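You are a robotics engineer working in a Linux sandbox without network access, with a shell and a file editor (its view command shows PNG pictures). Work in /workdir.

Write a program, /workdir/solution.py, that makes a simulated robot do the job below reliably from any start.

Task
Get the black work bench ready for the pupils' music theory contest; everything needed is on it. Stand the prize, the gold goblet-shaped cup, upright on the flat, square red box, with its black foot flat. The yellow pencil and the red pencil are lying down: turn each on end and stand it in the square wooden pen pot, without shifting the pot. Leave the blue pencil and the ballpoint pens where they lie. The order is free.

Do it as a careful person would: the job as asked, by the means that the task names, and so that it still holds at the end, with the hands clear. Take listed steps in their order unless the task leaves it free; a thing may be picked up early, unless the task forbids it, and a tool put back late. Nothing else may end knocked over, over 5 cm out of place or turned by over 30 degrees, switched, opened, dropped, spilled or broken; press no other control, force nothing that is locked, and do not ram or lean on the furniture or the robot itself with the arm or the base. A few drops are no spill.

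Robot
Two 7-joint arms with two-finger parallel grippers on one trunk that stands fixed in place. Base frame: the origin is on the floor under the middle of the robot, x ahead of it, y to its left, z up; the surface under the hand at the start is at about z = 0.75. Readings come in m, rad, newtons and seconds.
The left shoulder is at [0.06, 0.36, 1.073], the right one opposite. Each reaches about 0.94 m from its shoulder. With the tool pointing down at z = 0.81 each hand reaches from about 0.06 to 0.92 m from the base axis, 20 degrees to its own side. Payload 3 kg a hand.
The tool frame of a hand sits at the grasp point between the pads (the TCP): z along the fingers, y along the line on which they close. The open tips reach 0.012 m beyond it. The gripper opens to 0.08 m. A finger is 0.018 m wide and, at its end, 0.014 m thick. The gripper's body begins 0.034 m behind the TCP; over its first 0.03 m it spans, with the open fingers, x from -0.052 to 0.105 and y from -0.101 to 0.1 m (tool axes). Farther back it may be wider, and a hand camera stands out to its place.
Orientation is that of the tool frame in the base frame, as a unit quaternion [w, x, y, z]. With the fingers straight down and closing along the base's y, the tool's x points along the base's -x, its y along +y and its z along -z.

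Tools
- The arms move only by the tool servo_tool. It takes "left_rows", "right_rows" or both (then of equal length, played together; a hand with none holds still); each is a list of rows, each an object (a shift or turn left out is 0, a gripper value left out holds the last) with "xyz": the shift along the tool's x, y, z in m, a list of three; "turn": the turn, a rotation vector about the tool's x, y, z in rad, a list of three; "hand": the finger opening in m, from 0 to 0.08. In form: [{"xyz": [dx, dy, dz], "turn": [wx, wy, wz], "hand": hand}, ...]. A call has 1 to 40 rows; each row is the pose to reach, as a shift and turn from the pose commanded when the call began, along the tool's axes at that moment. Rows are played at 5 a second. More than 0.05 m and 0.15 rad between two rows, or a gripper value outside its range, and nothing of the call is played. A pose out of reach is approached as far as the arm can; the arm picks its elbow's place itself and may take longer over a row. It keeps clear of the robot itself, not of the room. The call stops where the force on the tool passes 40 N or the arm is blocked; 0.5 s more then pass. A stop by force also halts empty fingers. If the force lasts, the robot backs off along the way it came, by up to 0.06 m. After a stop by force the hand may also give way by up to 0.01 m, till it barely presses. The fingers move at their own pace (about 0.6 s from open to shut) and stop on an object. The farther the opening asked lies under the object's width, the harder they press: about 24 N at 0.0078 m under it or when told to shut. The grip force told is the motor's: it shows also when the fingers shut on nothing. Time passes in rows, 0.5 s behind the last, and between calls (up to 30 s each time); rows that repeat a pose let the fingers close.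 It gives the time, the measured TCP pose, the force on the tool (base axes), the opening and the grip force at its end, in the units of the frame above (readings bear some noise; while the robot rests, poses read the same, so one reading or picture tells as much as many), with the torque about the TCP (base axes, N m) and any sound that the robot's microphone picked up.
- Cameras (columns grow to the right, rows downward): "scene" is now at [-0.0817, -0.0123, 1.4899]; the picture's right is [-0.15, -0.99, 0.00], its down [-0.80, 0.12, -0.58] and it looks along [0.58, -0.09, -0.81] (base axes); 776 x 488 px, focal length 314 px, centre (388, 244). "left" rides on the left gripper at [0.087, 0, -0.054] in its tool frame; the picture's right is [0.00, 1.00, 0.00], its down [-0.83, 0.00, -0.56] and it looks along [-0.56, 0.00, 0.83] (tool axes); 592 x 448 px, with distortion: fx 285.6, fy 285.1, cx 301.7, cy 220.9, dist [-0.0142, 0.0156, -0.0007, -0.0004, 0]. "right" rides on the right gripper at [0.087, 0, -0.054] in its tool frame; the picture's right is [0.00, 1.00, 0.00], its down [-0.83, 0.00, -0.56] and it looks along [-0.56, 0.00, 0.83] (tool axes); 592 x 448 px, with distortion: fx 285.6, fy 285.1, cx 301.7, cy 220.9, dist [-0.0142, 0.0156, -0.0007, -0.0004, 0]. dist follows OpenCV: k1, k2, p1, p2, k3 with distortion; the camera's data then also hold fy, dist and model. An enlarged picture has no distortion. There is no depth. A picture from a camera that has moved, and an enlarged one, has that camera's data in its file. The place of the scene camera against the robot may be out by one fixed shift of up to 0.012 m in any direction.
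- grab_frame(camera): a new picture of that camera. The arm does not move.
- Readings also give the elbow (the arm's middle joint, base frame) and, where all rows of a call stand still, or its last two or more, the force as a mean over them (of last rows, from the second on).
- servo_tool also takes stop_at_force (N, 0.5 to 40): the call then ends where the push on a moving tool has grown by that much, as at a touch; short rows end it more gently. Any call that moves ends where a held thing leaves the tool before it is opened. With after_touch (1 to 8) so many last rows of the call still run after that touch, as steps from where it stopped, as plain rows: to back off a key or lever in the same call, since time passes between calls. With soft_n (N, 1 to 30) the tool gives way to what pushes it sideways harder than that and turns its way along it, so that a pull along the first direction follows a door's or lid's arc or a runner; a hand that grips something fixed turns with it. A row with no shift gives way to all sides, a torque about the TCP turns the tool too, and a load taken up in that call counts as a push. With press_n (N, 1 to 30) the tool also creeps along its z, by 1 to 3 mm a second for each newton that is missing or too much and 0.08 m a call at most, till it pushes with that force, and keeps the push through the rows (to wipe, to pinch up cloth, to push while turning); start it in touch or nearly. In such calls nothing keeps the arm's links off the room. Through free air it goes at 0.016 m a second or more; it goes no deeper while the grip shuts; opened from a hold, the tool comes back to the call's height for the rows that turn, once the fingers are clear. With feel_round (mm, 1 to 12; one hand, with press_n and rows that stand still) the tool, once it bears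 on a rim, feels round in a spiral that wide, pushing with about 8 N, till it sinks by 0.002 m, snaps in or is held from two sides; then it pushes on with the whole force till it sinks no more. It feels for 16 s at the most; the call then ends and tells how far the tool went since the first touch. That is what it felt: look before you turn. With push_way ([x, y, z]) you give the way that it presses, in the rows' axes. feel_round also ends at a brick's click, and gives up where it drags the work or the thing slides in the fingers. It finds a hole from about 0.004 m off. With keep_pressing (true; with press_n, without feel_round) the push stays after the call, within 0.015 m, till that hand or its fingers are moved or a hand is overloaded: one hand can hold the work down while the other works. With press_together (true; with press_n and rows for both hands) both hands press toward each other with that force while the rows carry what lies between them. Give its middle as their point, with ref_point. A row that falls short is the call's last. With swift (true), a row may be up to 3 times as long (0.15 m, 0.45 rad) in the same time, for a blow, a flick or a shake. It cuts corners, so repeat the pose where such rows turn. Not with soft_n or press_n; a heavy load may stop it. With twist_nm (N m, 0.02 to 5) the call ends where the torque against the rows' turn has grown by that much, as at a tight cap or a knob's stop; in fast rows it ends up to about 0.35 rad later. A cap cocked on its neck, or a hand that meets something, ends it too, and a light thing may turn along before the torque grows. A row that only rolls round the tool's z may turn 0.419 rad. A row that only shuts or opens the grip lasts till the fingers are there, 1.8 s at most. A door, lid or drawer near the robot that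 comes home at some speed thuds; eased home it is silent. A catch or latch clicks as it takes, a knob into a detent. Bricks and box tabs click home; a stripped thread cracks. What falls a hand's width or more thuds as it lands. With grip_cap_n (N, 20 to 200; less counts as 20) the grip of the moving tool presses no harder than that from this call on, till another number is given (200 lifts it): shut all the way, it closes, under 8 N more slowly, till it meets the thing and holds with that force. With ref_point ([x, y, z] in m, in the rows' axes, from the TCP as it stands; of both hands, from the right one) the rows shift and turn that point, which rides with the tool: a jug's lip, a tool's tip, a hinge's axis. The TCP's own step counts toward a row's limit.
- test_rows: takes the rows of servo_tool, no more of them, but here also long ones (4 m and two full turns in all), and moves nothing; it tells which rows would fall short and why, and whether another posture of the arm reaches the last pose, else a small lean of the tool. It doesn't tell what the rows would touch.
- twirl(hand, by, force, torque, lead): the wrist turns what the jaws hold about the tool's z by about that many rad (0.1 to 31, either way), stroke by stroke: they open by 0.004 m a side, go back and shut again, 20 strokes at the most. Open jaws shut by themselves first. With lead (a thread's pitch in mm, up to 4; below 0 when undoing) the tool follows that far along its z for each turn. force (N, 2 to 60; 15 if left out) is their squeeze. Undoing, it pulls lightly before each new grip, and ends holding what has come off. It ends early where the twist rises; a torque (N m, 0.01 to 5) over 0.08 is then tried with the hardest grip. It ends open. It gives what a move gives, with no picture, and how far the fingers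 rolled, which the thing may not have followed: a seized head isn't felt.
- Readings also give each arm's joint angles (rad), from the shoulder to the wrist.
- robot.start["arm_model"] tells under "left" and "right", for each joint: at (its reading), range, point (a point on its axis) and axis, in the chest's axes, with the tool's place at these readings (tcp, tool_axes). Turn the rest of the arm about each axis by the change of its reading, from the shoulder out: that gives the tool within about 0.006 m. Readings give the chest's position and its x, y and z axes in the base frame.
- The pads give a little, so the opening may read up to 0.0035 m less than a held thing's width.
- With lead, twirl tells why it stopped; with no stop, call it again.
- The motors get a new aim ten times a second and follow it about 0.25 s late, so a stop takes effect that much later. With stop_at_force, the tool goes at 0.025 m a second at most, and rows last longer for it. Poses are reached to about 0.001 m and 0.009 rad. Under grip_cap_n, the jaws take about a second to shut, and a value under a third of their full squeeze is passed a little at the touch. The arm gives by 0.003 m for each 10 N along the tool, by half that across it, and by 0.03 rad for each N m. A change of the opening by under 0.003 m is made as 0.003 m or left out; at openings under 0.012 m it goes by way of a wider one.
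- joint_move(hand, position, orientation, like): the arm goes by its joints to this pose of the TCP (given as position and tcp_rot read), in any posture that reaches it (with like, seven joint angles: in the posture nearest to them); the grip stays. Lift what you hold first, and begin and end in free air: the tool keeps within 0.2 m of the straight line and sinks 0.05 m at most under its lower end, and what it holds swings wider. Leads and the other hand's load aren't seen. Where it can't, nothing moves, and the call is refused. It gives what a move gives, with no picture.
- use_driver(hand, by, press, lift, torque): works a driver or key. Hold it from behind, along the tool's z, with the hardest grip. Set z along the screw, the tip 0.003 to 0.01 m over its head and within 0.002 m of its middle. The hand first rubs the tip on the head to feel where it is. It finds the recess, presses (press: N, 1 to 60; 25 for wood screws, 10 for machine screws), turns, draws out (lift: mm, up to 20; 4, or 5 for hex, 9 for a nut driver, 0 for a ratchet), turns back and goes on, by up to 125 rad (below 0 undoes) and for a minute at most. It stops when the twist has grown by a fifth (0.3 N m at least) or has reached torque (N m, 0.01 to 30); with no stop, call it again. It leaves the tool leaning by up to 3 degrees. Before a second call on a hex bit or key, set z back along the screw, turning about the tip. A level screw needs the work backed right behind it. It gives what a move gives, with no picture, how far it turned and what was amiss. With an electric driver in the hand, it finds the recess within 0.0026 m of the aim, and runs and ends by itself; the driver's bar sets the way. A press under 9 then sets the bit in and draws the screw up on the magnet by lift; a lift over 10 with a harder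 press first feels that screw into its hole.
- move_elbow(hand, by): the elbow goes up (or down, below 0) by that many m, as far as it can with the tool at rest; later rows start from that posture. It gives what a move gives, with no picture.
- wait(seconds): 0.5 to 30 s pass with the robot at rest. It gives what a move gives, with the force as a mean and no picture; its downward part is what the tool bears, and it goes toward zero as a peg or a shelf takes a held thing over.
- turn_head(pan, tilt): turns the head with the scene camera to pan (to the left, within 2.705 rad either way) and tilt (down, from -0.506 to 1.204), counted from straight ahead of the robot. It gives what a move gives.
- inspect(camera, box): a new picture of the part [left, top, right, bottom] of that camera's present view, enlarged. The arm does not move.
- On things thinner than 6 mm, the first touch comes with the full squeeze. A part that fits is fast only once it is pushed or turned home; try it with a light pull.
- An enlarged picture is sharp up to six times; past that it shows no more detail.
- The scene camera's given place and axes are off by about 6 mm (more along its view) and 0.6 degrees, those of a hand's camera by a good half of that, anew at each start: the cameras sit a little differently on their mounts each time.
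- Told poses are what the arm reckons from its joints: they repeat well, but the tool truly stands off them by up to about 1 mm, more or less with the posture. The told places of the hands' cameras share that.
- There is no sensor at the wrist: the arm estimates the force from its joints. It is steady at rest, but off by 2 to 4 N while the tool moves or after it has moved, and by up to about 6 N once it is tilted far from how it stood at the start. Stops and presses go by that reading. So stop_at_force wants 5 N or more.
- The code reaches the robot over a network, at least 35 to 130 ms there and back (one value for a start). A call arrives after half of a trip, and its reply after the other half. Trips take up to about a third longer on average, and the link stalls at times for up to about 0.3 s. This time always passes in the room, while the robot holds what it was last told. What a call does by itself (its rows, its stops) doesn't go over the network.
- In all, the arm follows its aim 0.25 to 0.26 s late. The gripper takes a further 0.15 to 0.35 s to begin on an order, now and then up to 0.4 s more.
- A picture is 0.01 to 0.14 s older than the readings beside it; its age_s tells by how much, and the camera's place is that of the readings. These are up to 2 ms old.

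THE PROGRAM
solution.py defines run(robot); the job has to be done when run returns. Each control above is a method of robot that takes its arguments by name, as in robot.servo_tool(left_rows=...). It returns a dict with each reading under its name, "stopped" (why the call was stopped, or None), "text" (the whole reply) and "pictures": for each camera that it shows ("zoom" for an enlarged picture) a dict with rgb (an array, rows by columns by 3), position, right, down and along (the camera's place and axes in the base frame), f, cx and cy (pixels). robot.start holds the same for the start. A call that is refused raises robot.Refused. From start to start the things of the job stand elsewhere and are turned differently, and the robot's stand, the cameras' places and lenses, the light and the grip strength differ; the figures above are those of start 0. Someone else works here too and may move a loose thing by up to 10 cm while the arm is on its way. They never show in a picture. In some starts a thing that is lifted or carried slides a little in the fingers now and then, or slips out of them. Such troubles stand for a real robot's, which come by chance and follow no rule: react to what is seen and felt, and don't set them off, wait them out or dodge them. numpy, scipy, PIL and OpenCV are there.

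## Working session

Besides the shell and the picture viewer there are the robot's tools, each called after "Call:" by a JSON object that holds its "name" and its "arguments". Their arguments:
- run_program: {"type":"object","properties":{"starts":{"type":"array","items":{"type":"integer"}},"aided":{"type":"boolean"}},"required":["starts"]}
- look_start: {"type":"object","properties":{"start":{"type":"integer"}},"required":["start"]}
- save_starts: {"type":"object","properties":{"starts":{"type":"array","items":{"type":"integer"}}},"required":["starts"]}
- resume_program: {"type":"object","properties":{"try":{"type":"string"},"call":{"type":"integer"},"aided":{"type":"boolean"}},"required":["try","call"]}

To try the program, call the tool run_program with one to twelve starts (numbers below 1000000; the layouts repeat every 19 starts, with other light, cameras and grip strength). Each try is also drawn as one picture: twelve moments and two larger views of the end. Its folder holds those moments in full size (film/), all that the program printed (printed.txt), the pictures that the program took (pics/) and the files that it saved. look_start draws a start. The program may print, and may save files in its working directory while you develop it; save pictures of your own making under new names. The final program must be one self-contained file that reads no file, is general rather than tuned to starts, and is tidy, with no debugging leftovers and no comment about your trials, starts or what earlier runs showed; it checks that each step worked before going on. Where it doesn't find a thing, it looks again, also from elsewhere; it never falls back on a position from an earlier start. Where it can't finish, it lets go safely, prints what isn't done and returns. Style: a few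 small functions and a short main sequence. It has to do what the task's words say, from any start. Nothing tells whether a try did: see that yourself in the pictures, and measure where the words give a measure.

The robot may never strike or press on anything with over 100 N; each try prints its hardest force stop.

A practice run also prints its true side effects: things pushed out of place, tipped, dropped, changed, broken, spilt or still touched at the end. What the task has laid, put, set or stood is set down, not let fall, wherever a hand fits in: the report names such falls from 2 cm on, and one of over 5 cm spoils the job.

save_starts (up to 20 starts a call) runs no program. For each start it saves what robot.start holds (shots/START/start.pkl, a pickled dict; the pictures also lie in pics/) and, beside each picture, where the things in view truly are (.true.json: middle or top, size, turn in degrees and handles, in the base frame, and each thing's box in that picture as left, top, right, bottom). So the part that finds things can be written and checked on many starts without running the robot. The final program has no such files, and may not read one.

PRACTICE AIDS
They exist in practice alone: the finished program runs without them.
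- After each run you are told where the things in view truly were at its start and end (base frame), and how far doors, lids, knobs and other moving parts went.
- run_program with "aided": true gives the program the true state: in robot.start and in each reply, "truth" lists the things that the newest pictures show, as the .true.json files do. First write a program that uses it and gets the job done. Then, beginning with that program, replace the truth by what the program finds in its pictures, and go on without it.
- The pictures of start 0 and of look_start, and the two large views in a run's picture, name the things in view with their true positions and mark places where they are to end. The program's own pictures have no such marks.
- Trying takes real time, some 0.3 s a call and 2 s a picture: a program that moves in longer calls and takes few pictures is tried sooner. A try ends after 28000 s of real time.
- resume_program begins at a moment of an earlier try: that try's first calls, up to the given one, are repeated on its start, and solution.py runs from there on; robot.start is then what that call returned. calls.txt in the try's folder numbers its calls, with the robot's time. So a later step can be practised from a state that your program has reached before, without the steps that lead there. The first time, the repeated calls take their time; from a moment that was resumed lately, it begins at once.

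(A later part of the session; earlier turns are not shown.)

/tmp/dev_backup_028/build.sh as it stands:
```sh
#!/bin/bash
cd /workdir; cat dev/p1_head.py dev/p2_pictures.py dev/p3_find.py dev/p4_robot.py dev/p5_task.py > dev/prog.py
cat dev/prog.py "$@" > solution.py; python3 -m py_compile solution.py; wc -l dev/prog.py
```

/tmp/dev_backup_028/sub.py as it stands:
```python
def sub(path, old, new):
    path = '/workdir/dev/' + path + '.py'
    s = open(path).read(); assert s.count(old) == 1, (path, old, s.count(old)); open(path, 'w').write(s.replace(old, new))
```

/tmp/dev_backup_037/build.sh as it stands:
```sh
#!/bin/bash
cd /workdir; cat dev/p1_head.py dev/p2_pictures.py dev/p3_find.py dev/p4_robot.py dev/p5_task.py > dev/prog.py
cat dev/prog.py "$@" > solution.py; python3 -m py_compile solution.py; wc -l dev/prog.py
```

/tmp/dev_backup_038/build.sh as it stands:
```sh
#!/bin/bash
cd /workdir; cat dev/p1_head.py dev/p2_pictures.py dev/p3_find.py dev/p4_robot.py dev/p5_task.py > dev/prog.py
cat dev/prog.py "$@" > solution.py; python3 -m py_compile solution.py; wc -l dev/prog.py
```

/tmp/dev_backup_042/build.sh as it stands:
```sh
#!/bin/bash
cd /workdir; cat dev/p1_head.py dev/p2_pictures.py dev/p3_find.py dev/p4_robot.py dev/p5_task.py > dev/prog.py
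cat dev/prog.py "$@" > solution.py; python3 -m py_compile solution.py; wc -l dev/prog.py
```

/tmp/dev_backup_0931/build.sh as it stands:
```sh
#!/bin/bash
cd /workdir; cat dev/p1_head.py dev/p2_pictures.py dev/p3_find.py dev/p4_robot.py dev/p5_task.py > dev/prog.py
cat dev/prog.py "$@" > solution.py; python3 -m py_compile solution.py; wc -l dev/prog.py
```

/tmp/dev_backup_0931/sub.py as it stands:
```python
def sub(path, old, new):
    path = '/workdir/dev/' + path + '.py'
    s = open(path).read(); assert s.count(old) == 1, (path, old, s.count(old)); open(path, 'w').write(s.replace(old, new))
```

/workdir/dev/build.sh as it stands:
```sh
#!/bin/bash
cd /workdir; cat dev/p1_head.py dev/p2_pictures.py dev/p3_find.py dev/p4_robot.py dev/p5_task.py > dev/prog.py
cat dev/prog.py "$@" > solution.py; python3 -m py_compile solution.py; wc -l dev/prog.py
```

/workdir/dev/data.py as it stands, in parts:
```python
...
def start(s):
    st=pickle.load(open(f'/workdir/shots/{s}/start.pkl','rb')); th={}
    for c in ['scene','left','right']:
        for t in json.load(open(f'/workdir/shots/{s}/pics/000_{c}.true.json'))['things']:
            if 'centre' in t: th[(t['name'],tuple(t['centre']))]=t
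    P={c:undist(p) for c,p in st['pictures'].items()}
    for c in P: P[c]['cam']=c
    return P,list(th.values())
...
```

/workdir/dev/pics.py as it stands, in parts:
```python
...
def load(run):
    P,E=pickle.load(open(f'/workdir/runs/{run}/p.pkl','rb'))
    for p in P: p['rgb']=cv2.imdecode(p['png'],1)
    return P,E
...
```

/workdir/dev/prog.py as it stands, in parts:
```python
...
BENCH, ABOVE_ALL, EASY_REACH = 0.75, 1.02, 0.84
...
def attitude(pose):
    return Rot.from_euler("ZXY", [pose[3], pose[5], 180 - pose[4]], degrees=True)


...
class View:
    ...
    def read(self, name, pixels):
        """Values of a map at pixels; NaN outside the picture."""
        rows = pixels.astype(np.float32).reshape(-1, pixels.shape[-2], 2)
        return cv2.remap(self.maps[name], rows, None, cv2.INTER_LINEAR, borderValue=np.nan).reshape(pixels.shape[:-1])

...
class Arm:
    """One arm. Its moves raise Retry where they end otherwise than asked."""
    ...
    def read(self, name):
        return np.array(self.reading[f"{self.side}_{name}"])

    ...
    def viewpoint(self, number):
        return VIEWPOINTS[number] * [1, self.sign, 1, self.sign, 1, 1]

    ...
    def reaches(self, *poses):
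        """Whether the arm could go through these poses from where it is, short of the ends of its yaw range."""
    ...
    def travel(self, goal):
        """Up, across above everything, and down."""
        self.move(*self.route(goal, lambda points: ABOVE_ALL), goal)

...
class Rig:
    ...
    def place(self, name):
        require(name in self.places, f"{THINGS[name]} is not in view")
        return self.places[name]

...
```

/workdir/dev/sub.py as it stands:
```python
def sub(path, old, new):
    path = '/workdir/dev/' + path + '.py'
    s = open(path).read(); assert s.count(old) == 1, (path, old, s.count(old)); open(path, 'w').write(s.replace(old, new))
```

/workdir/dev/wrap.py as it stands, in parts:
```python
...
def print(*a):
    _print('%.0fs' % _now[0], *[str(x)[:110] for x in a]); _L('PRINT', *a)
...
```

Call:
{"name": "resume_program", "arguments": {"try": "060_start90032", "call": 26}}

```text
start 90032: the program ran to its end; ended at 60 s after 5 calls; force stops 0; side effects: none; picture: runs/061_start90032/film.png
truly, at the start (base frame, m): cup trophy middle [0.533, 0.126, 0.85], turned -44.0 degrees; medal box middle [0.556, -0.116, 0.767], turned -71.0 degrees; pencil middle [0.81, 0.252, 0.754], turned -6.0 degrees; pencil middle [0.81, 0.217, 0.754], turned -2.0 degrees; pen pot middle [0.64, 0.13, 0.795], turned 0.0 degrees; battery tester test key middle [0.763, -0.12, 0.774], slid to -0.0 (shut 0.0, open 0.003); air conditioner remote battery cover middle [0.754, 0.04, 0.78], turned to 0.0 degrees (shut 0.0, open 115.0); battery tester middle [0.798, -0.12, 0.761], turned -90.0 degrees; air conditioner remote timer key middle [0.802, 0.024, 0.774], slid to -0.0 (shut 0.0, open 0.003); mobile phone home key middle [0.766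, -0.257, 0.759], slid to -0.0 (shut 0.0, open 0.001); air conditioner remote cooler key middle [0.802, 0.056, 0.774], slid to -0.0 (shut 0.0, open 0.003); air conditioner remote swing key middle [0.826, 0.024, 0.774], slid to -0.0 (shut 0.0, open 0.003)
truly, at the end (base frame, m): cup trophy middle [0.533, 0.126, 0.85], turned -44.0 degrees; medal box middle [0.556, -0.116, 0.767], turned -71.0 degrees; pencil middle [0.81, 0.252, 0.754], turned -6.0 degrees; pencil middle [0.81, 0.217, 0.754], turned -2.0 degrees; pen pot middle [0.64, 0.13, 0.795], turned 0.0 degrees; air conditioner remote battery cover middle [0.754, 0.04, 0.78], turned to 0.0 degrees (shut 0.0, open 115.0); air conditioner remote cooler key middle [0.802, 0.056, 0.774], slid to -0.0 (shut 0.0, open 0.003); air conditioner remote timer key middle [0.802, 0.024, 0.774], slid to -0.0 (shut 0.0, open 0.003); air conditioner remote warmer key middle [0.826, 0.056, 0.774], slid to -0.0 (shut 0.0, open 0.003); air conditioner remote swing key middle [0.826, 0.024, 0.774], slid to -0.0 (shut 0.0, open 0.003); air conditioner remote middle [0.82, 0.04, 0.761], turned -90.0 degrees; battery tester test key middle [0.763, -0.12, 0.774], slid to -0.0 (shut 0.0, open 0.003); pencil middle [0.81, 0.182, 0.754], turned 2.0 degrees; air conditioner remote power key middle [0.85, 0.056, 0.774], slid to -0.0 (shut 0.0, open 0.003); air conditioner remote mode key middle [0.85, 0.024, 0.774], slid to -0.0 (shut 0.0, open 0.003); battery tester middle [0.798, -0.12, 0.761], turned -90.0 degrees
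truly, parts that move: battery tester test key slides from 0 (shut) to 3 (open) mm: -0 at the start, -0 to -0 on the way, -0 at the end; air conditioner remote battery cover turns from 0 (shut) to 115 (open) degrees: 0 at the start, 0 to 0 on the way, 0 at the end; air conditioner remote timer key slides from 0 (shut) to 3 (open) mm: -0 at the start, -0 to -0 on the way, -0 at the end; mobile phone home key slides from 0 (shut) to 1 (open) mm: -0 at the start, -0 to -0 on the way, -0 at the end; air conditioner remote cooler key slides from 0 (shut) to 3 (open) mm: -0 at the start, -0 to -0 on the way, -0 at the end; air conditioner remote swing key slides from 0 (shut) to 3 (open) mm: -0 at the start, -0 to -0 on the way, -0 at the end; label printer power key slides from 0 (shut) to 3 (open) mm: -0 at the start, -0 to -0 on the way, -0 at the end; label printer clear key slides from 0 (shut) to 3 (open) mm: -0 at the start, -0 to -0 on the way, -0 at the end
[ 0.6598 -0.3602  1.1302 90.0738  5.0247 -0.1654] [ 1.951 -1.051 -1.367  1.689 -0.955  1.635 -0.979]
the right hand fell short
[ 0.5458  0.0794  1.0317  8.3753  0.343  -0.0251] [ 2.857 -1.091 -1.599  1.614 -1.096  1.524  1.166] [ 0.353  -0.3599  1.2169] [ 1.3 -0.5 -1.7]
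t: 57.1
left_position: [0.6601, 0.3604, 1.13]
left_tcp_rot: [0.032, 0.706, 0.707, -0.028]
left_force: [-1.0, -1.0, 0.4]
left_wrist_torque: [-0.01, -0.12, 0.03]
left_grip_width: 0.0799
left_finger_force: 0.1
left_joint angles: [-1.216, 0.452, 1.401, 1.749, -0.375, 1.309, -1.311]
left_elbow: [0.1879, 0.4731, 1.351]
right_position:
[0.5456 0.0795 1.0318 8.49   0.3514 0.0889]
the right hand fell short
[0.5455 0.0797 1.032  8.0246 0.3508 0.0902] [ 2.857 -1.07  -1.613  1.616 -1.077  1.508  1.168]
the right hand fell short
[0.5458 0.0797 1.0296 8.0246 0.3508 0.0902] [ 2.857 -1.072 -1.616  1.62  -1.079  1.506  1.168]
```

```bash
cd /workdir; for s in l r; do grep -h "^[0-9]* [0-9.]* $s 0 " runs/05[2-9]*/log.txt | sed -E 's/.* q \[([^]]*)\].*/\1/' | awk '{printf "%.1f %.1f %.1f %.1f %.1f %.1f %.1f\n",$1,$2,$3,$4,$5,$6,$7}' | sed 's/-0.0/0.0/g' | sort | uniq -c | sort -rn | head -14; echo; done; python3 - <<'E'
import pickle,glob,numpy as np
np.set_printoptions(precision=2,suppress=True,linewidth=200)
Q=np.array([[pickle.load(open(f,'rb'))[s+'_joint angles'] for s in('left','right')] for f in sorted(glob.glob('shots/*/start.pkl'))])
print(len(Q)); print(Q.min(0)); print(Q.max(0))
m=pickle.load(open(sorted(glob.glob('shots/*/start.pkl'))[0],'rb'))['arm_model']['right']; print([j['range'] for j in m['joints']] if 'joints' in m else m.keys())
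E
```

```text
     86 -1.2 0.5 1.4 1.7 -0.4 1.3 -1.3
     19 -1.2 0.5 1.4 1.8 -0.4 1.3 -1.3
     17 -1.2 0.4 1.3 1.8 -0.3 1.3 -1.4
     16 -1.2 0.6 1.5 1.7 -0.5 1.4 -1.2
      6 -1.2 0.7 1.6 1.7 -0.6 1.4 -1.2
      5 -1.2 0.6 1.5 1.7 -0.6 1.4 -1.2
      4 -1.2 0.7 1.6 1.7 -0.6 1.4 -1.1

     65 -1.2 0.5 1.4 1.7 -0.4 1.3 -1.3
     34 -1.2 0.8 1.6 1.7 -0.7 1.5 -1.1
     13 -1.2 0.5 1.4 1.8 -0.4 1.3 -1.3
      8 -1.2 0.5 1.5 1.7 -0.5 1.3 -1.3
      5 2.0 -1.3 -1.2 1.7 -1.1 1.8 -0.9
      4 1.9 -1.0 -1.4 1.7 -0.9 1.6 -1.0
      3 -1.2 0.5 1.5 1.7 -0.5 1.4 -1.2
      2 2.0 -1.2 -1.3 1.7 -1.1 1.8 -0.9
      2 2.0 -1.1 -1.4 1.7 -1.0 1.6 -1.0
      2 -1.2 0.8 1.6 1.7 -0.7 1.4 -1.1
      2 -1.2 0.6 1.5 1.7 -0.5 1.4 -1.2
      1 2.0 -1.1 -1.4 1.7 -0.9 1.6 -1.0
      1 2.0 -1.1 -1.3 1.7 -1.0 1.7 -1.0
      1 1.9 -1.1 -1.4 1.7 -1.0 1.6 -1.0

19
[[-0.02 -0.45  0.    1.86 -0.02  0.93 -0.02]
 [-0.01 -0.29 -0.01  1.59 -0.02  0.94  0.01]]
[[0.26 0.19 0.16 2.47 0.08 1.2  0.36]
 [0.38 0.27 0.14 2.43 0.05 1.28 0.47]]
dict_keys(['at', 'range', 'point', 'axis', 'slides', 'tcp', 'tool_axes'])
```

Call:
{"name": "save_starts", "arguments": {"starts": [90032]}}

```text
shots/90032: start.pkl, pics/000_scene.true.json, pics/000_right.true.json, pics/000_left.true.json
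```

```bash
cd /workdir; python3 -c "
import pickle; s=pickle.load(open('shots/90032/start.pkl','rb')); print(s['arm_model']['right']['range'], s['right_joint angles'], s['right_position'])"
grep -l " r 0 .* q \[ *[12]\." runs/05*/log.txt | tr '\n' ' '; echo; f=$(grep -l " r 0 .* q \[ *[12]\." runs/05*/log.txt | tail -1); grep -m9 "^[0-9]* [0-9.]* r " $f | sed -E 's/ F .* q / q /; s/ +/ /g' | cut -c1-140
cat > dev/exp9.py <<'E'

def run(robot):
    np.set_printoptions(precision=2, suppress=True, linewidth=200)
    arm = Arm(robot, "right"); arm.reading = robot.wait(seconds=0.5)
    def jm(goal, like):
        try: arm.reading = robot.joint_move(hand="right", position=goal[:3].tolist(), like=like, orientation=np.roll(attitude(goal).as_quat(), 1).tolist())
        except robot.Refused as e: print('REF', str(e)[:200])
        print('jm', arm.pose, arm.read("joint angles"), arm.read("elbow"))
    def tr(goal):
        try: arm.travel(goal)
        except Retry as e: print(e)
        print('tr', arm.pose, arm.read("joint angles"), arm.read("elbow"))
    park, nat = arm.viewpoint(-1), [0, 0.2, 0, 1.8, -0.1, 1.15, -1.55]
    home = np.array([0.6, -0.3, 1.13, 0, 0, 0])
    jm(park, nat)
    jm(home, [0.1, 0.1, 0, 1.85, 0, 1.2, 0.1])
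    jm(park, nat)
    for k in range(3): tr(arm.viewpoint(k))
    jm(park, nat)
    tr(np.array([0.533, 0.126, 1.001, 0, 0, 0]))
E
dev/build.sh dev/exp9.py
```

```text
[[-2.86234, 2.86234], [-1.72788, 1.72788], [-2.86234, 2.86234], [0.10472, 3.03687], [-2.86234, 2.86234], [-0.57596, 3.12414], [-3.64774, 2.07694]] [0.347, 0.017, 0.136, 1.963, -0.003, 1.161, 0.485] [0.5571, -0.0993, 1.1034]
runs/055_start9/log.txt runs/056_start9/log.txt 
4 9.7 r 0 [ 0.66 -0.3596 1.1293] [90.1 4.9 0.1] q [ 2.02 -1.26 -1.24 1.67 -1.14 1.8 -0.9 ] E [ 0.26 -0.59 1.2 ] 
5 10.9 r 3 [ 0.6596 -0.3599 1.1308] [90. 5. 0.] q [ 2.02 -1.26 -1.24 1.66 -1.14 1.8 -0.9 ] E [ 0.26 -0.59 1.2 ] 
15 29.8 r 15 [ 0.52 -0.1499 1.13 ] [-0.5 4.9 -0.2] q [ 2. -0.92 -1.17 2.09 -0.9 1.5 1.09] E [ 0.23 -0.54 1.29] 
17 33.5 r 15 [ 0.6806 -0.1587 1.1007] [ 80.3 -29.6 0.1] q [ 2.86 -0.97 -1.75 1.18 -1.24 2.08 -0.62] E [ 0.34 -0.36 1.24] 
19 37.2 r 15 [ 0.7596 -0.1402 1.1194] [165.3 -30.2 0.3] q [ 2.52 -1.07 -1.53 1.55 -1.56 1.43 -1.91] E [ 0.33 -0.45 1.23] 
21 39.4 r 0 [ 0.6599 -0.3599 1.1299] [90.1 5. -0.3] q [ 1.95 -1.04 -1.37 1.69 -0.95 1.63 -0.98] E [ 0.23 -0.58 1.25] 
22 40.6 r 3 [ 0.6601 -0.3597 1.1299] [90.3 5. 0.3] q [ 1.96 -1.04 -1.38 1.68 -0.94 1.64 -0.99] E [ 0.23 -0.57 1.25] 
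25 50.5 r 2 [ 0.6601 -0.3597 1.1299] [90.3 5. 0.3] q [ 1.96 -1.04 -1.38 1.68 -0.94 1.64 -0.99] E [ 0.23 -0.57 1.25] 
26 56.3 r 21 [0.4501 0.1145 1.001 ] [-0.3 0.2 0. ] q [ 1.78 0.46 -1. 1.89 0.44 1.04 0.6 ] E [ 0.09 -0.17 1.34] 
1024 dev/prog.py
```

Call:
{"name": "resume_program", "arguments": {"try": "060_start90032", "call": 26}}

```text
start 90032: the program ran to its end; ended at 81 s after 9 calls; force stops 0; side effects: none; picture: runs/063_start90032/film.png
truly, at the start (base frame, m): cup trophy middle [0.533, 0.126, 0.85], turned -44.0 degrees; medal box middle [0.556, -0.116, 0.767], turned -71.0 degrees; pencil middle [0.81, 0.252, 0.754], turned -6.0 degrees; pencil middle [0.81, 0.217, 0.754], turned -2.0 degrees; pen pot middle [0.64, 0.13, 0.795], turned 0.0 degrees; battery tester test key middle [0.763, -0.12, 0.774], slid to -0.0 (shut 0.0, open 0.003); air conditioner remote battery cover middle [0.754, 0.04, 0.78], turned to 0.0 degrees (shut 0.0, open 115.0); battery tester middle [0.798, -0.12, 0.761], turned -90.0 degrees; air conditioner remote timer key middle [0.802, 0.024, 0.774], slid to -0.0 (shut 0.0, open 0.003); mobile phone home key middle [0.766, -0.257, 0.759], slid to -0.0 (shut 0.0, open 0.001); air conditioner remote cooler key middle [0.802, 0.056, 0.774], slid to -0.0 (shut 0.0, open 0.003); air conditioner remote swing key middle [0.826, 0.024, 0.774], slid to -0.0 (shut 0.0, open 0.003)
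truly, at the end (base frame, m): cup trophy middle [0.533, 0.126, 0.85], turned -44.0 degrees; medal box middle [0.556, -0.116, 0.767], turned -71.0 degrees; pencil middle [0.81, 0.252, 0.754], turned -6.0 degrees; pencil middle [0.81, 0.217, 0.754], turned -2.0 degrees; pen pot middle [0.64, 0.13, 0.795], turned 0.0 degrees; air conditioner remote battery cover middle [0.754, 0.04, 0.78], turned to 0.0 degrees (shut 0.0, open 115.0); air conditioner remote cooler key middle [0.802, 0.056, 0.774], slid to -0.0 (shut 0.0, open 0.003); air conditioner remote timer key middle [0.802, 0.024, 0.774], slid to -0.0 (shut 0.0, open 0.003); air conditioner remote warmer key middle [0.826, 0.056, 0.774], slid to -0.0 (shut 0.0, open 0.003); pencil middle [0.81, 0.182, 0.754], turned 2.0 degrees; air conditioner remote swing key middle [0.826, 0.024, 0.774], slid to -0.0 (shut 0.0, open 0.003); air conditioner remote middle [0.82, 0.04, 0.761], turned -90.0 degrees; air conditioner remote power key middle [0.85, 0.056, 0.774], slid to -0.0 (shut 0.0, open 0.003); air conditioner remote mode key middle [0.85, 0.024, 0.774], slid to -0.0 (shut 0.0, open 0.003); battery tester test key middle [0.763, -0.12, 0.774], slid to -0.0 (shut 0.0, open 0.003); battery tester middle [0.798, -0.12, 0.761], turned -90.0 degrees
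truly, parts that move: battery tester test key slides from 0 (shut) to 3 (open) mm: -0 at the start, -0 to -0 on the way, -0 at the end; air conditioner remote battery cover turns from 0 (shut) to 115 (open) degrees: 0 at the start, 0 to 0 on the way, 0 at the end; air conditioner remote timer key slides from 0 (shut) to 3 (open) mm: -0 at the start, -0 to -0 on the way, -0 at the end; mobile phone home key slides from 0 (shut) to 1 (open) mm: -0 at the start, -0 to -0 on the way, -0 at the end; air conditioner remote cooler key slides from 0 (shut) to 3 (open) mm: -0 at the start, -0 to -0 on the way, -0 at the end; air conditioner remote swing key slides from 0 (shut) to 3 (open) mm: -0 at the start, -0 to -0 on the way, -0 at the end; label printer power key slides from 0 (shut) to 3 (open) mm: -0 at the start, -0 to -0 on the way, -0 at the end; label printer clear key slides from 0 (shut) to 3 (open) mm: -0 at the start, -0 to -0 on the way, -0 at the end
jm [ 0.66 -0.36  1.13 89.92  5.11  0.08] [-0.03  0.13  0.01  1.75  0.09  1.26 -1.62] [ 0.18 -0.36  1.38]
jm [ 0.6  -0.3   1.13 -0.11  0.    0.  ] [ 0.07 -0.05  0.04  1.98  0.    1.22  0.11] [ 0.13 -0.35  1.39]
jm [ 0.66 -0.36  1.13 89.92  4.94 -0.08] [-0.03  0.12  0.    1.76  0.09  1.26 -1.62] [ 0.18 -0.36  1.38]
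tr [ 0.52 -0.15  1.13  0.11  4.7  -0.12] [ 0.03 -0.23  0.38  2.17  0.05  1.11  0.38] [ 0.06 -0.33  1.4 ]
tr [  0.68  -0.16   1.1   80.14 -29.67  -0.18] [ 0.19  0.55  0.36  1.25 -0.58  1.72 -0.85] [ 0.28 -0.29  1.3 ]
tr [  0.76  -0.14   1.12 164.61 -30.08   0.15] [-0.1   0.39  0.54  1.61 -0.68  0.86 -2.15] [ 0.25 -0.34  1.34]
jm [ 0.66 -0.36  1.13 89.92  4.78 -0.08] [-0.13  0.13  0.12  1.76  0.07  1.26 -1.61] [ 0.18 -0.37  1.38]
tr [0.53 0.13 1.   0.23 0.   0.34] [ 0.53  0.47  0.32  1.61 -0.16  1.08  0.89] [ 0.23 -0.23  1.32]
```

```bash
cd /workdir; python3 - <<'E'
s=open('dev/exp9.py').read()
s=s[:s.index('    jm(park, nat)')]+'''    out = [-1.2, 0.5, 1.4, 1.75, -0.4, 1.3, -1.3]
    jm(park, out)
    jm(park, [2.02, -1.26, -1.24, 1.67, -1.14, 1.8, -0.9])
    jm(park, out)
    jm(park, [1.94, -0.5, -1.74, 1.75, -0.4, 1.3, -1.3])
    jm(park, out)
    jm(park, nat)
    jm(park, out)
    tr(np.array([0.55, 0.22, 1.001, 0, 0, 0]))
    tr(np.array([0.66, 0.2, 1.001, 0, 0, 0]))
    jm(park, out)
'''
open('dev/exp9.py','w').write(s)
E
dev/build.sh dev/exp9.py
```

```text
1024 dev/prog.py
```

Call:
{"name": "resume_program", "arguments": {"try": "060_start90032", "call": 26}}

```text
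start 90032: the program ran to its end; ended at 97 s after 11 calls; force stops 0; side effects: none; picture: runs/064_start90032/film.png
truly, at the start (base frame, m): cup trophy middle [0.533, 0.126, 0.85], turned -44.0 degrees; medal box middle [0.556, -0.116, 0.767], turned -71.0 degrees; pencil middle [0.81, 0.252, 0.754], turned -6.0 degrees; pencil middle [0.81, 0.217, 0.754], turned -2.0 degrees; pen pot middle [0.64, 0.13, 0.795], turned 0.0 degrees; battery tester test key middle [0.763, -0.12, 0.774], slid to -0.0 (shut 0.0, open 0.003); air conditioner remote battery cover middle [0.754, 0.04, 0.78], turned to 0.0 degrees (shut 0.0, open 115.0); battery tester middle [0.798, -0.12, 0.761], turned -90.0 degrees; air conditioner remote timer key middle [0.802, 0.024, 0.774], slid to -0.0 (shut 0.0, open 0.003); mobile phone home key middle [0.766, -0.257, 0.759], slid to -0.0 (shut 0.0, open 0.001); air conditioner remote cooler key middle [0.802, 0.056, 0.774], slid to -0.0 (shut 0.0, open 0.003); air conditioner remote swing key middle [0.826, 0.024, 0.774], slid to -0.0 (shut 0.0, open 0.003)
truly, at the end (base frame, m): cup trophy middle [0.533, 0.126, 0.85], turned -44.0 degrees; medal box middle [0.556, -0.116, 0.767], turned -71.0 degrees; pencil middle [0.81, 0.252, 0.754], turned -6.0 degrees; pencil middle [0.81, 0.217, 0.754], turned -2.0 degrees; label printer power key middle [0.774, -0.394, 0.776], slid to -0.0 (shut 0.0, open 0.003); label printer clear key middle [0.774, -0.44, 0.776], slid to -0.0 (shut 0.0, open 0.003); label printer letter z key middle [0.799, -0.392, 0.776], slid to -0.0 (shut 0.0, open 0.003); label printer letter x key middle [0.799, -0.409, 0.776], slid to -0.0 (shut 0.0, open 0.003); label printer letter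 c key middle [0.799, -0.426, 0.776], slid to -0.0 (shut 0.0, open 0.003); label printer letter a key middle [0.817, -0.387, 0.776], slid to -0.0 (shut 0.0, open 0.003); label printer letter v key middle [0.799, -0.443, 0.776], slid to -0.0 (shut 0.0, open 0.003); label printer letter s key middle [0.817, -0.404, 0.776], slid to -0.0 (shut 0.0, open 0.003); label printer letter d key middle [0.817, -0.421, 0.776], slid to -0.0 (shut 0.0, open 0.003); label printer letter f key middle [0.817, -0.438, 0.776], slid to -0.0 (shut 0.0, open 0.003); label printer letter q key middle [0.835, -0.382, 0.776], slid to -0.0 (shut 0.0, open 0.003); label printer letter w key middle [0.835, -0.399, 0.776], slid to -0.0 (shut 0.0, open 0.003)
truly, parts that move: battery tester test key slides from 0 (shut) to 3 (open) mm: -0 at the start, -0 to -0 on the way, -0 at the end; air conditioner remote battery cover turns from 0 (shut) to 115 (open) degrees: 0 at the start, 0 to 0 on the way, 0 at the end; air conditioner remote timer key slides from 0 (shut) to 3 (open) mm: -0 at the start, -0 to -0 on the way, -0 at the end; mobile phone home key slides from 0 (shut) to 1 (open) mm: -0 at the start, -0 to -0 on the way, -0 at the end; air conditioner remote cooler key slides from 0 (shut) to 3 (open) mm: -0 at the start, -0 to -0 on the way, -0 at the end; air conditioner remote swing key slides from 0 (shut) to 3 (open) mm: -0 at the start, -0 to -0 on the way, -0 at the end; label printer power key slides from 0 (shut) to 3 (open) mm: -0 at the start, -0 to -0 on the way, -0 at the end; label printer clear key slides from 0 (shut) to 3 (open) mm: -0 at the start, -0 to -0 on the way, -0 at the end
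jm [ 0.66 -0.36  1.13 89.92  4.94  0.08] [-1.21  0.46  1.4   1.74 -0.38  1.32 -1.31] [ 0.19 -0.47  1.35]
jm [ 0.66 -0.36  1.13 90.24  4.94 -0.09] [ 2.02 -1.26 -1.24  1.67 -1.14  1.8  -0.9 ] [ 0.26 -0.59  1.2 ]
jm [ 0.66 -0.36  1.13 90.24  4.94 -0.09] [-1.21  0.46  1.4   1.75 -0.38  1.31 -1.31] [ 0.19 -0.47  1.35]
jm [ 0.66 -0.36  1.13 90.08  4.94 -0.08] [ 1.92 -0.5  -1.7   1.74 -0.43  1.33 -1.28] [ 0.19 -0.48  1.34]
jm [ 0.66 -0.36  1.13 90.08  4.94 -0.08] [-1.22  0.46  1.4   1.75 -0.38  1.31 -1.31] [ 0.19 -0.47  1.35]
jm [ 0.66 -0.36  1.13 89.92  4.94  0.08] [-0.13  0.13  0.11  1.76  0.07  1.26 -1.61] [ 0.18 -0.37  1.38]
REF it found no way there; nothing moved
jm [ 0.66 -0.36  1.13 89.92  4.94  0.08] [-0.13  0.13  0.11  1.76  0.07  1.26 -1.61] [ 0.18 -0.37  1.38]
tr [ 0.55  0.22  1.    0.11 -0.   -0.11] [ 0.72  0.79  0.25  1.09 -0.18  1.29  0.95] [ 0.26 -0.16  1.24]
the right hand fell short
tr [0.61 0.21 1.03 0.11 0.   0.11] [ 0.74  1.07  0.21  0.5  -0.18  1.58  0.84] [ 0.28 -0.13  1.15]
jm [ 0.66 -0.36  1.13 90.23  4.86 -0.33] [-1.22  0.45  1.41  1.75 -0.38  1.31 -1.31] [ 0.19 -0.47  1.35]
```

```bash
cd /workdir/dev; python3 - <<'E'
from sub import sub
sub('p4_robot', '''        self.sign, self.posture = 1 if side == "left" else -1, self.read("joint angles").tolist()
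''', '''        self.sign = 1 if side == "left" else -1
''')
sub('p4_robot', "like=self.posture", "like=PARKED")
sub('p4_robot', "Rise, and go out of the way in the arm's first posture.", "Rise, and go out of the way, in a posture far from the joints' limits.")
sub('p1_head', '''[0.66, 0.36, 1.13, -90, 5, 0]])
''', '''[0.66, 0.36, 1.13, -90, 5, 0]])
PARKED = [-1.2, 0.5, 1.4, 1.75, -0.4, 1.3, -1.3]  # either arm's joint angles at the last viewpoint, elbow out
''')
sub('p5_task', '''    arm = rig.right
    (fetch_cup''', '''    arm = rig.right if rig.right.reaches(np.r_[rig.place(name)[0, :2], ABOVE_ALL, 0, 0, 0]) else rig.left
    (fetch_cup''')
E
./build.sh; cd ..; python3 - <<'E'
import glob,json
for run,lo,hi in (('060_start90034',140,200),('060_start90032',130,290)):
    print(run)
    for f in sorted(glob.glob(f'runs/{run}/pics/*zoom.json')):
        n=int(f.split('/')[-1][:3]); p=json.load(open(f))['position']
        if lo<=n<=hi and p[2]<1.15: print(' ',n,p)
E
grep -n "test_rows" runs/060_start90034/calls.txt | wc -l; sed -n 128,165p runs/060_start90034/calls.txt | tr '\n' ';'
```

```text
1025 dev/prog.py
060_start90034
  169 [0.6929, 0.1309, 0.9324]
  175 [0.6943, 0.1313, 0.8327]
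060_start90032
  130 [0.6672, 0.2212, 0.9434]
  135 [0.6672, 0.2205, 0.8438]
  144 [0.6761, 0.2148, 1.1101]
  171 [0.6642, 0.2652, 0.9322]
  176 [0.664, 0.2658, 0.833]
  186 [0.6064, 0.2044, 1.1144]
25
128 196.2 s servo_tool;129 196.3 s inspect;130 199.9 s servo_tool;131 200.0 s inspect;132 203.6 s servo_tool;133 203.7 s inspect;134 206.2 s joint_move;135 206.3 s inspect;136 206.4 s inspect;137 215.3 s servo_tool;138 215.5 s test_rows;139 215.5 s test_rows;140 216.9 s servo_tool;141 221.3 s servo_tool;142 221.3 s inspect;143 221.5 s inspect;144 221.6 s inspect;145 223.2 s servo_tool;146 228.7 s servo_tool;147 228.8 s inspect;148 228.9 s inspect;149 229.1 s inspect;150 230.6 s servo_tool;151 233.4 s servo_tool;152 234.8 s servo_tool;153 234.9 s test_rows;154 236.5 s servo_tool;155 238.7 s servo_tool;156 239.9 s servo_tool;157 242.3 s servo_tool;158 249.6 s servo_tool;159 251.4 s servo_tool;160 252.8 s servo_tool;161 256.1 s servo_tool;162 259.0 s joint_move;163 260.9 s joint_move;164 264.4 s servo_tool;165 264.5 s inspect;
```

View /workdir/runs/060_start90034/film.png

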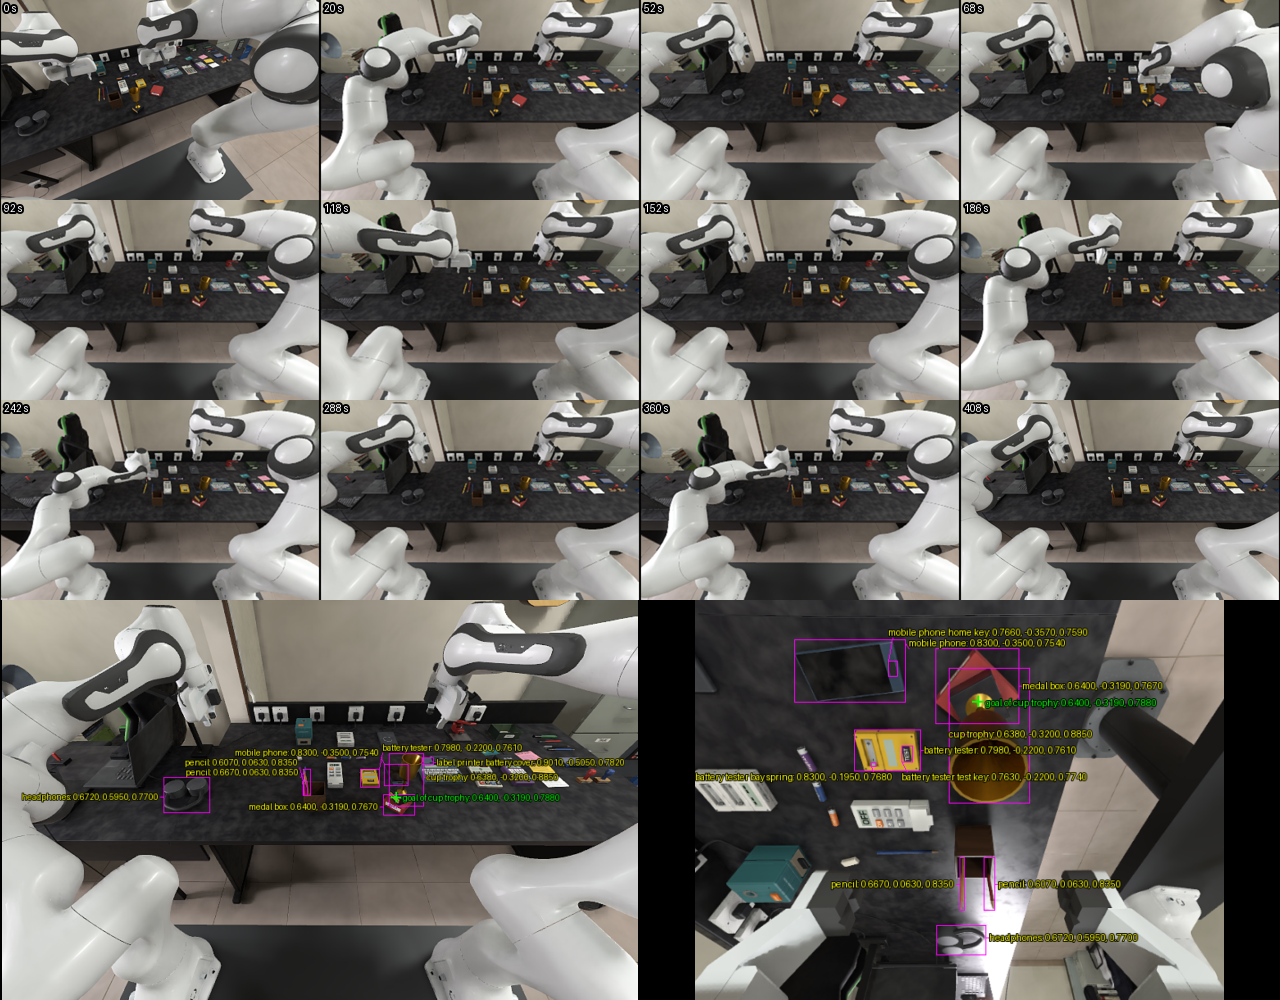

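```bash
cd /workdir; cat > dev/exp9.py <<'E'

def run(robot):
    np.set_printoptions(precision=3, suppress=True, linewidth=200)
    arm = Arm(robot, "left"); print(arm.pose, arm.read("joint angles"), arm.read("elbow"), arm.read("force"))
    print([l for l in robot.start["text"].split("\n") if not l.startswith(("left_", "right_", "chest", "head"))])
    arm.reading = robot.wait(seconds=1); print(arm.pose)
E
dev/build.sh dev/exp9.py; python3 - <<'E'
import cv2,numpy as np,glob
fs=[f for f in sorted(glob.glob('/workdir/runs/060_start90032/pics/*zoom.png')) if 190<int(f.split('/')[-1][:3])<205][:3]; print(fs)
cv2.imwrite('/tmp/a.png',np.hstack([cv2.resize(cv2.imread(f),(560,420),interpolation=cv2.INTER_AREA) for f in fs]))
E
```

```text
1025 dev/prog.py
['/workdir/runs/060_start90032/pics/202_zoom.png', '/workdir/runs/060_start90032/pics/203_zoom.png', '/workdir/runs/060_start90032/pics/204_zoom.png']
```

Call:
{"name": "resume_program", "arguments": {"try": "060_start90034", "call": 155}}

```text
start 90034: the program ran to its end; ended at 240 s after 1 calls; force stops 0; side effects: pencil red is still touched; picture: runs/065_start90034/film.png
truly, at the start (base frame, m): cup trophy middle [0.519, -0.112, 0.85], turned -153.0 degrees; medal box middle [0.64, -0.319, 0.767], turned -131.0 degrees; pencil middle [0.81, 0.152, 0.754], turned -6.0 degrees; pencil middle [0.81, 0.117, 0.754], turned -2.0 degrees; pen pot middle [0.64, 0.03, 0.795], turned 0.0 degrees
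truly, at the end (base frame, m): cup trophy middle [0.638, -0.32, 0.885], turned -153.0 degrees; medal box middle [0.64, -0.319, 0.767], turned -131.0 degrees; pencil middle [0.81, 0.152, 0.754], turned -6.0 degrees; pencil middle [0.791, 0.126, 0.84], turned 28.0 degrees; pencil middle [0.81, 0.082, 0.754], turned 2.0 degrees; pen pot middle [0.64, 0.03, 0.795], turned 0.0 degrees; air conditioner remote cooler key middle [0.802, -0.044, 0.774], slid to -0.0 (shut 0.0, open 0.003); air conditioner remote battery cover middle [0.754, -0.06, 0.78], turned to 0.0 degrees (shut 0.0, open 115.0); air conditioner remote warmer key middle [0.826, -0.044, 0.774], slid to -0.0 (shut 0.0, open 0.003); air conditioner remote power key middle [0.85, -0.044, 0.774], slid to -0.0 (shut 0.0, open 0.003); air conditioner remote middle [0.82, -0.06, 0.761], turned -90.0 degrees; air conditioner remote timer key middle [0.802, -0.076, 0.774], slid to -0.0 (shut 0.0, open 0.003); air conditioner remote swing key middle [0.826, -0.076, 0.774], slid to -0.0 (shut 0.0, open 0.003); air conditioner remote mode key middle [0.85, -0.076, 0.774], slid to -0.0 (shut 0.0, open 0.003); pencil eraser middle [0.97, 0.12, 0.756], turned 20.0 degrees; rechargeable battery middle [0.958, -0.05, 0.757], turned -96.0 degrees
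truly, parts that move: mobile phone home key slides from 0 (shut) to 1 (open) mm: -0 at the start, -0 to -0 on the way, -0 at the end; label printer power key slides from 0 (shut) to 3 (open) mm: -0 at the start, -0 to -0 on the way, -0 at the end; battery tester test key slides from 0 (shut) to 3 (open) mm: -0 at the start, -0 to -0 on the way, -0 at the end; label printer letter z key slides from 0 (shut) to 3 (open) mm: -0 at the start, -0 to -0 on the way, -0 at the end; label printer letter a key slides from 0 (shut) to 3 (open) mm: -0 at the start, -0 to -0 on the way, -0 at the end; label printer letter x key slides from 0 (shut) to 3 (open) mm: -0 at the start, -0 to -0 on the way, -0 at the end; label printer letter s key slides from 0 (shut) to 3 (open) mm: -0 at the start, -0 to -0 on the way, -0 at the end; label printer letter q key slides from 0 (shut) to 3 (open) mm: -0 at the start, -0 to -0 on the way, -0 at the end
[  0.758   0.108   0.868  27.2   -11.284   1.198] [ 2.855 -1.529 -1.621  1.    -1.333  1.644  1.192] [0.386 0.37  1.082] [ 1.3  1.3 -1.7]
['t: 238.7', 'left hand out of reach, approached as far as the arm can: row 8 (row 8: joint 1 at its end (1 is at the shoulder); short by 0.012 m and 0.122 rad)', "left joints allow a turn about the tool's z of: [4.712, -0.873]"]
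[  0.759   0.108   0.869  27.204 -11.173   1.172]
```

View /tmp/a.png

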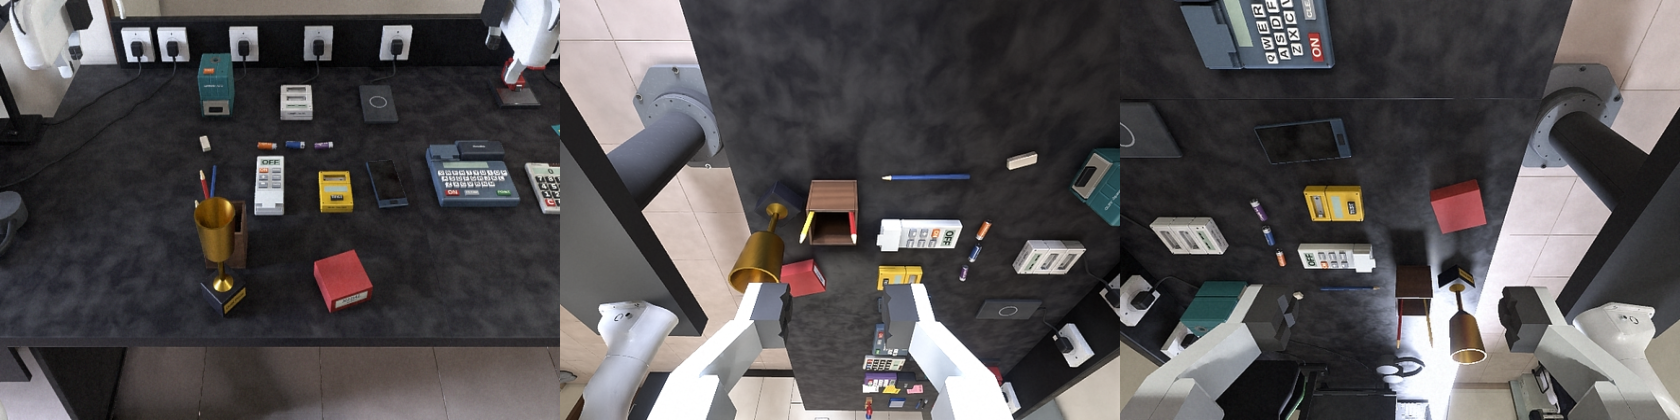

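```bash
cd /workdir; dev/build.sh
```

```text
1025 dev/prog.py
```

```bash
cd /workdir; dev/build.sh dev/wrap.py
```

```text
1025 dev/prog.py
```

Call:
{"name": "run_program", "arguments": {"starts": [90032,90034], "aided": true}}

```text
start 90032: the program ran to its end; ended at 204 s after 135 calls; force stops 0; side effects: none; picture: runs/066_start90032/film.png
truly, at the start (base frame, m): cup trophy middle [0.533, 0.126, 0.85], turned -44.0 degrees; medal box middle [0.556, -0.116, 0.767], turned -71.0 degrees; pencil middle [0.81, 0.252, 0.754], turned -6.0 degrees; pencil middle [0.81, 0.217, 0.754], turned -2.0 degrees; pen pot middle [0.64, 0.13, 0.795], turned 0.0 degrees; battery tester test key middle [0.763, -0.12, 0.774], slid to -0.0 (shut 0.0, open 0.003); air conditioner remote battery cover middle [0.754, 0.04, 0.78], turned to 0.0 degrees (shut 0.0, open 115.0); battery tester middle [0.798, -0.12, 0.761], turned -90.0 degrees; air conditioner remote timer key middle [0.802, 0.024, 0.774], slid to -0.0 (shut 0.0, open 0.003); mobile phone home key middle [0.766, -0.257, 0.759], slid to -0.0 (shut 0.0, open 0.001); air conditioner remote cooler key middle [0.802, 0.056, 0.774], slid to -0.0 (shut 0.0, open 0.003); air conditioner remote swing key middle [0.826, 0.024, 0.774], slid to -0.0 (shut 0.0, open 0.003)
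truly, at the end (base frame, m): cup trophy middle [0.553, -0.115, 0.885], turned -44.0 degrees; medal box middle [0.556, -0.116, 0.767], turned -71.0 degrees; pencil middle [0.607, 0.163, 0.835], turned -50.0 degrees; pen pot top [0.64, 0.13, 0.755], turned 0.0 degrees; pencil middle [0.673, 0.163, 0.835], turned -129.0 degrees; label printer power key middle [0.774, -0.394, 0.776], slid to -0.0 (shut 0.0, open 0.003); label printer clear key middle [0.774, -0.44, 0.776], slid to -0.0 (shut 0.0, open 0.003); label printer letter z key middle [0.799, -0.392, 0.776], slid to -0.0 (shut 0.0, open 0.003); label printer letter x key middle [0.799, -0.409, 0.776], slid to -0.0 (shut 0.0, open 0.003); label printer letter c key middle [0.799, -0.426, 0.776], slid to -0.0 (shut 0.0, open 0.003); label printer letter a key middle [0.817, -0.387, 0.776], slid to -0.0 (shut 0.0, open 0.003); label printer letter v key middle [0.799, -0.443, 0.776], slid to -0.0 (shut 0.0, open 0.003); label printer letter s key middle [0.817, -0.404, 0.776], slid to -0.0 (shut 0.0, open 0.003); label printer letter d key middle [0.817, -0.421, 0.776], slid to -0.0 (shut 0.0, open 0.003); label printer letter f key middle [0.817, -0.438, 0.776], slid to -0.0 (shut 0.0, open 0.003); label printer letter q key middle [0.835, -0.382, 0.776], slid to -0.0 (shut 0.0, open 0.003)
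truly, parts that move: battery tester test key slides from 0 (shut) to 3 (open) mm: -0 at the start, -0 to -0 on the way, -0 at the end; air conditioner remote battery cover turns from 0 (shut) to 115 (open) degrees: 0 at the start, 0 to 0 on the way, 0 at the end; air conditioner remote timer key slides from 0 (shut) to 3 (open) mm: -0 at the start, -0 to -0 on the way, -0 at the end; mobile phone home key slides from 0 (shut) to 1 (open) mm: -0 at the start, -0 to -0 on the way, -0 at the end; air conditioner remote cooler key slides from 0 (shut) to 3 (open) mm: -0 at the start, -0 to -0 on the way, -0 at the end; air conditioner remote swing key slides from 0 (shut) to 3 (open) mm: -0 at the start, -0 to -0 on the way, -0 at the end; label printer power key slides from 0 (shut) to 3 (open) mm: -0 at the start, -0 to -0 on the way, -0 at the end; label printer clear key slides from 0 (shut) to 3 (open) mm: -0 at the start, -0 to -0 on the way, -0 at the end
204s All in place.

start 90034: the program ran to its end; ended at 200 s after 131 calls; force stops 0; side effects: none; picture: runs/066_start90034/film.png
truly, at the start (base frame, m): cup trophy middle [0.519, -0.112, 0.85], turned -153.0 degrees; medal box middle [0.64, -0.319, 0.767], turned -131.0 degrees; pencil middle [0.81, 0.152, 0.754], turned -6.0 degrees; pencil middle [0.81, 0.117, 0.754], turned -2.0 degrees; pen pot middle [0.64, 0.03, 0.795], turned 0.0 degrees
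truly, at the end (base frame, m): cup trophy middle [0.635, -0.317, 0.885], turned -153.0 degrees; medal box middle [0.64, -0.319, 0.767], turned -131.0 degrees; pencil middle [0.607, 0.063, 0.835], turned -48.0 degrees; pencil middle [0.673, 0.063, 0.835], turned -116.0 degrees; mobile phone home key middle [0.766, -0.357, 0.759], slid to -0.0 (shut 0.0, open 0.001); battery tester test key middle [0.763, -0.22, 0.774], slid to -0.0 (shut 0.0, open 0.003); mobile phone middle [0.83, -0.35, 0.754], turned -84.0 degrees; battery tester middle [0.798, -0.22, 0.761], turned -90.0 degrees; battery tester bay spring middle [0.83, -0.195, 0.768], slid to -0.0 (shut 0.0, open 0.003); headphones middle [0.672, 0.595, 0.77], turned 100.0 degrees; label printer battery cover middle [0.901, -0.505, 0.782], turned to 0.0 degrees (shut 0.0, open 115.0)
truly, parts that move: mobile phone home key slides from 0 (shut) to 1 (open) mm: -0 at the start, -0 to -0 on the way, -0 at the end; label printer power key slides from 0 (shut) to 3 (open) mm: -0 at the start, -0 to -0 on the way, -0 at the end; battery tester test key slides from 0 (shut) to 3 (open) mm: -0 at the start, -0 to -0 on the way, -0 at the end; label printer letter z key slides from 0 (shut) to 3 (open) mm: -0 at the start, -0 to -0 on the way, -0 at the end; label printer letter a key slides from 0 (shut) to 3 (open) mm: -0 at the start, -0 to -0 on the way, -0 at the end; label printer letter x key slides from 0 (shut) to 3 (open) mm: -0 at the start, -0 to -0 on the way, -0 at the end; label printer letter s key slides from 0 (shut) to 3 (open) mm: -0 at the start, -0 to -0 on the way, -0 at the end; label printer clear key slides from 0 (shut) to 3 (open) mm: -0 at the start, -0 to -0 on the way, -0 at the end
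199s All in place.
```

```bash
cd /workdir; dev/build.sh; for R in $(ls -d runs/066*); do echo $R; grep "REFUSED\|GRASP" $R/log.txt; grep -h "^[0-9]* [0-9.]* [lr] " $R/log.txt | sed -E 's/^[0-9]+ [0-9.]+ ([lr]) .* q \[([^]]*)\].*/\1 \2/' | python3 -c "
import sys,numpy as np
r=[l.split() for l in sys.stdin]
for s in 'lr':
    q=np.array([x[1:] for x in r if x[0]==s],float); print(s,q.min(0),q.max(0))"; done
```

```text
1025 dev/prog.py
runs/066_start90032
GRASP [0.7621 0.2177 0.7631] [0.012, 8, 1] room 0.008 0.02
GRASP [0.762  0.2551 0.7639] [0.012, 15, 1] room 0.02 0.02
l [-2.2  -0.65  0.05  1.28 -0.83  0.46 -2.5 ] [0.06 1.14 2.45 2.46 1.39 1.61 1.04]
r [-2.2  -0.65  0.14  1.14 -0.62  0.73 -2.5 ] [0.35 0.74 2.45 2.19 0.06 1.61 1.13]
runs/066_start90034
GRASP [0.7629 0.1167 0.7639] [0.012, 15, 1] room 0.004 0.012
GRASP [0.7644 0.1542 0.7639] [0.012, 15, 1] room 0.02 0.02
l [-2.21 -0.65  0.09  1.28 -0.86  0.21 -2.5 ] [0.34 1.32 2.45 2.33 1.29 1.61 1.22]
r [-2.21 -0.66  1.1   1.28 -0.56  0.73 -2.51] [-0.54  0.64  2.45  2.3   0.46  1.61  0.64]
```

```bash
cd /workdir; awk 'length>120' solution.py | wc -l; cmp solution.py dev/prog.py && cp solution.py dev/final_g.py; md5sum solution.py
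```

```text
0
18d20a21aac1341f48b4d81b9538778a  solution.py
```

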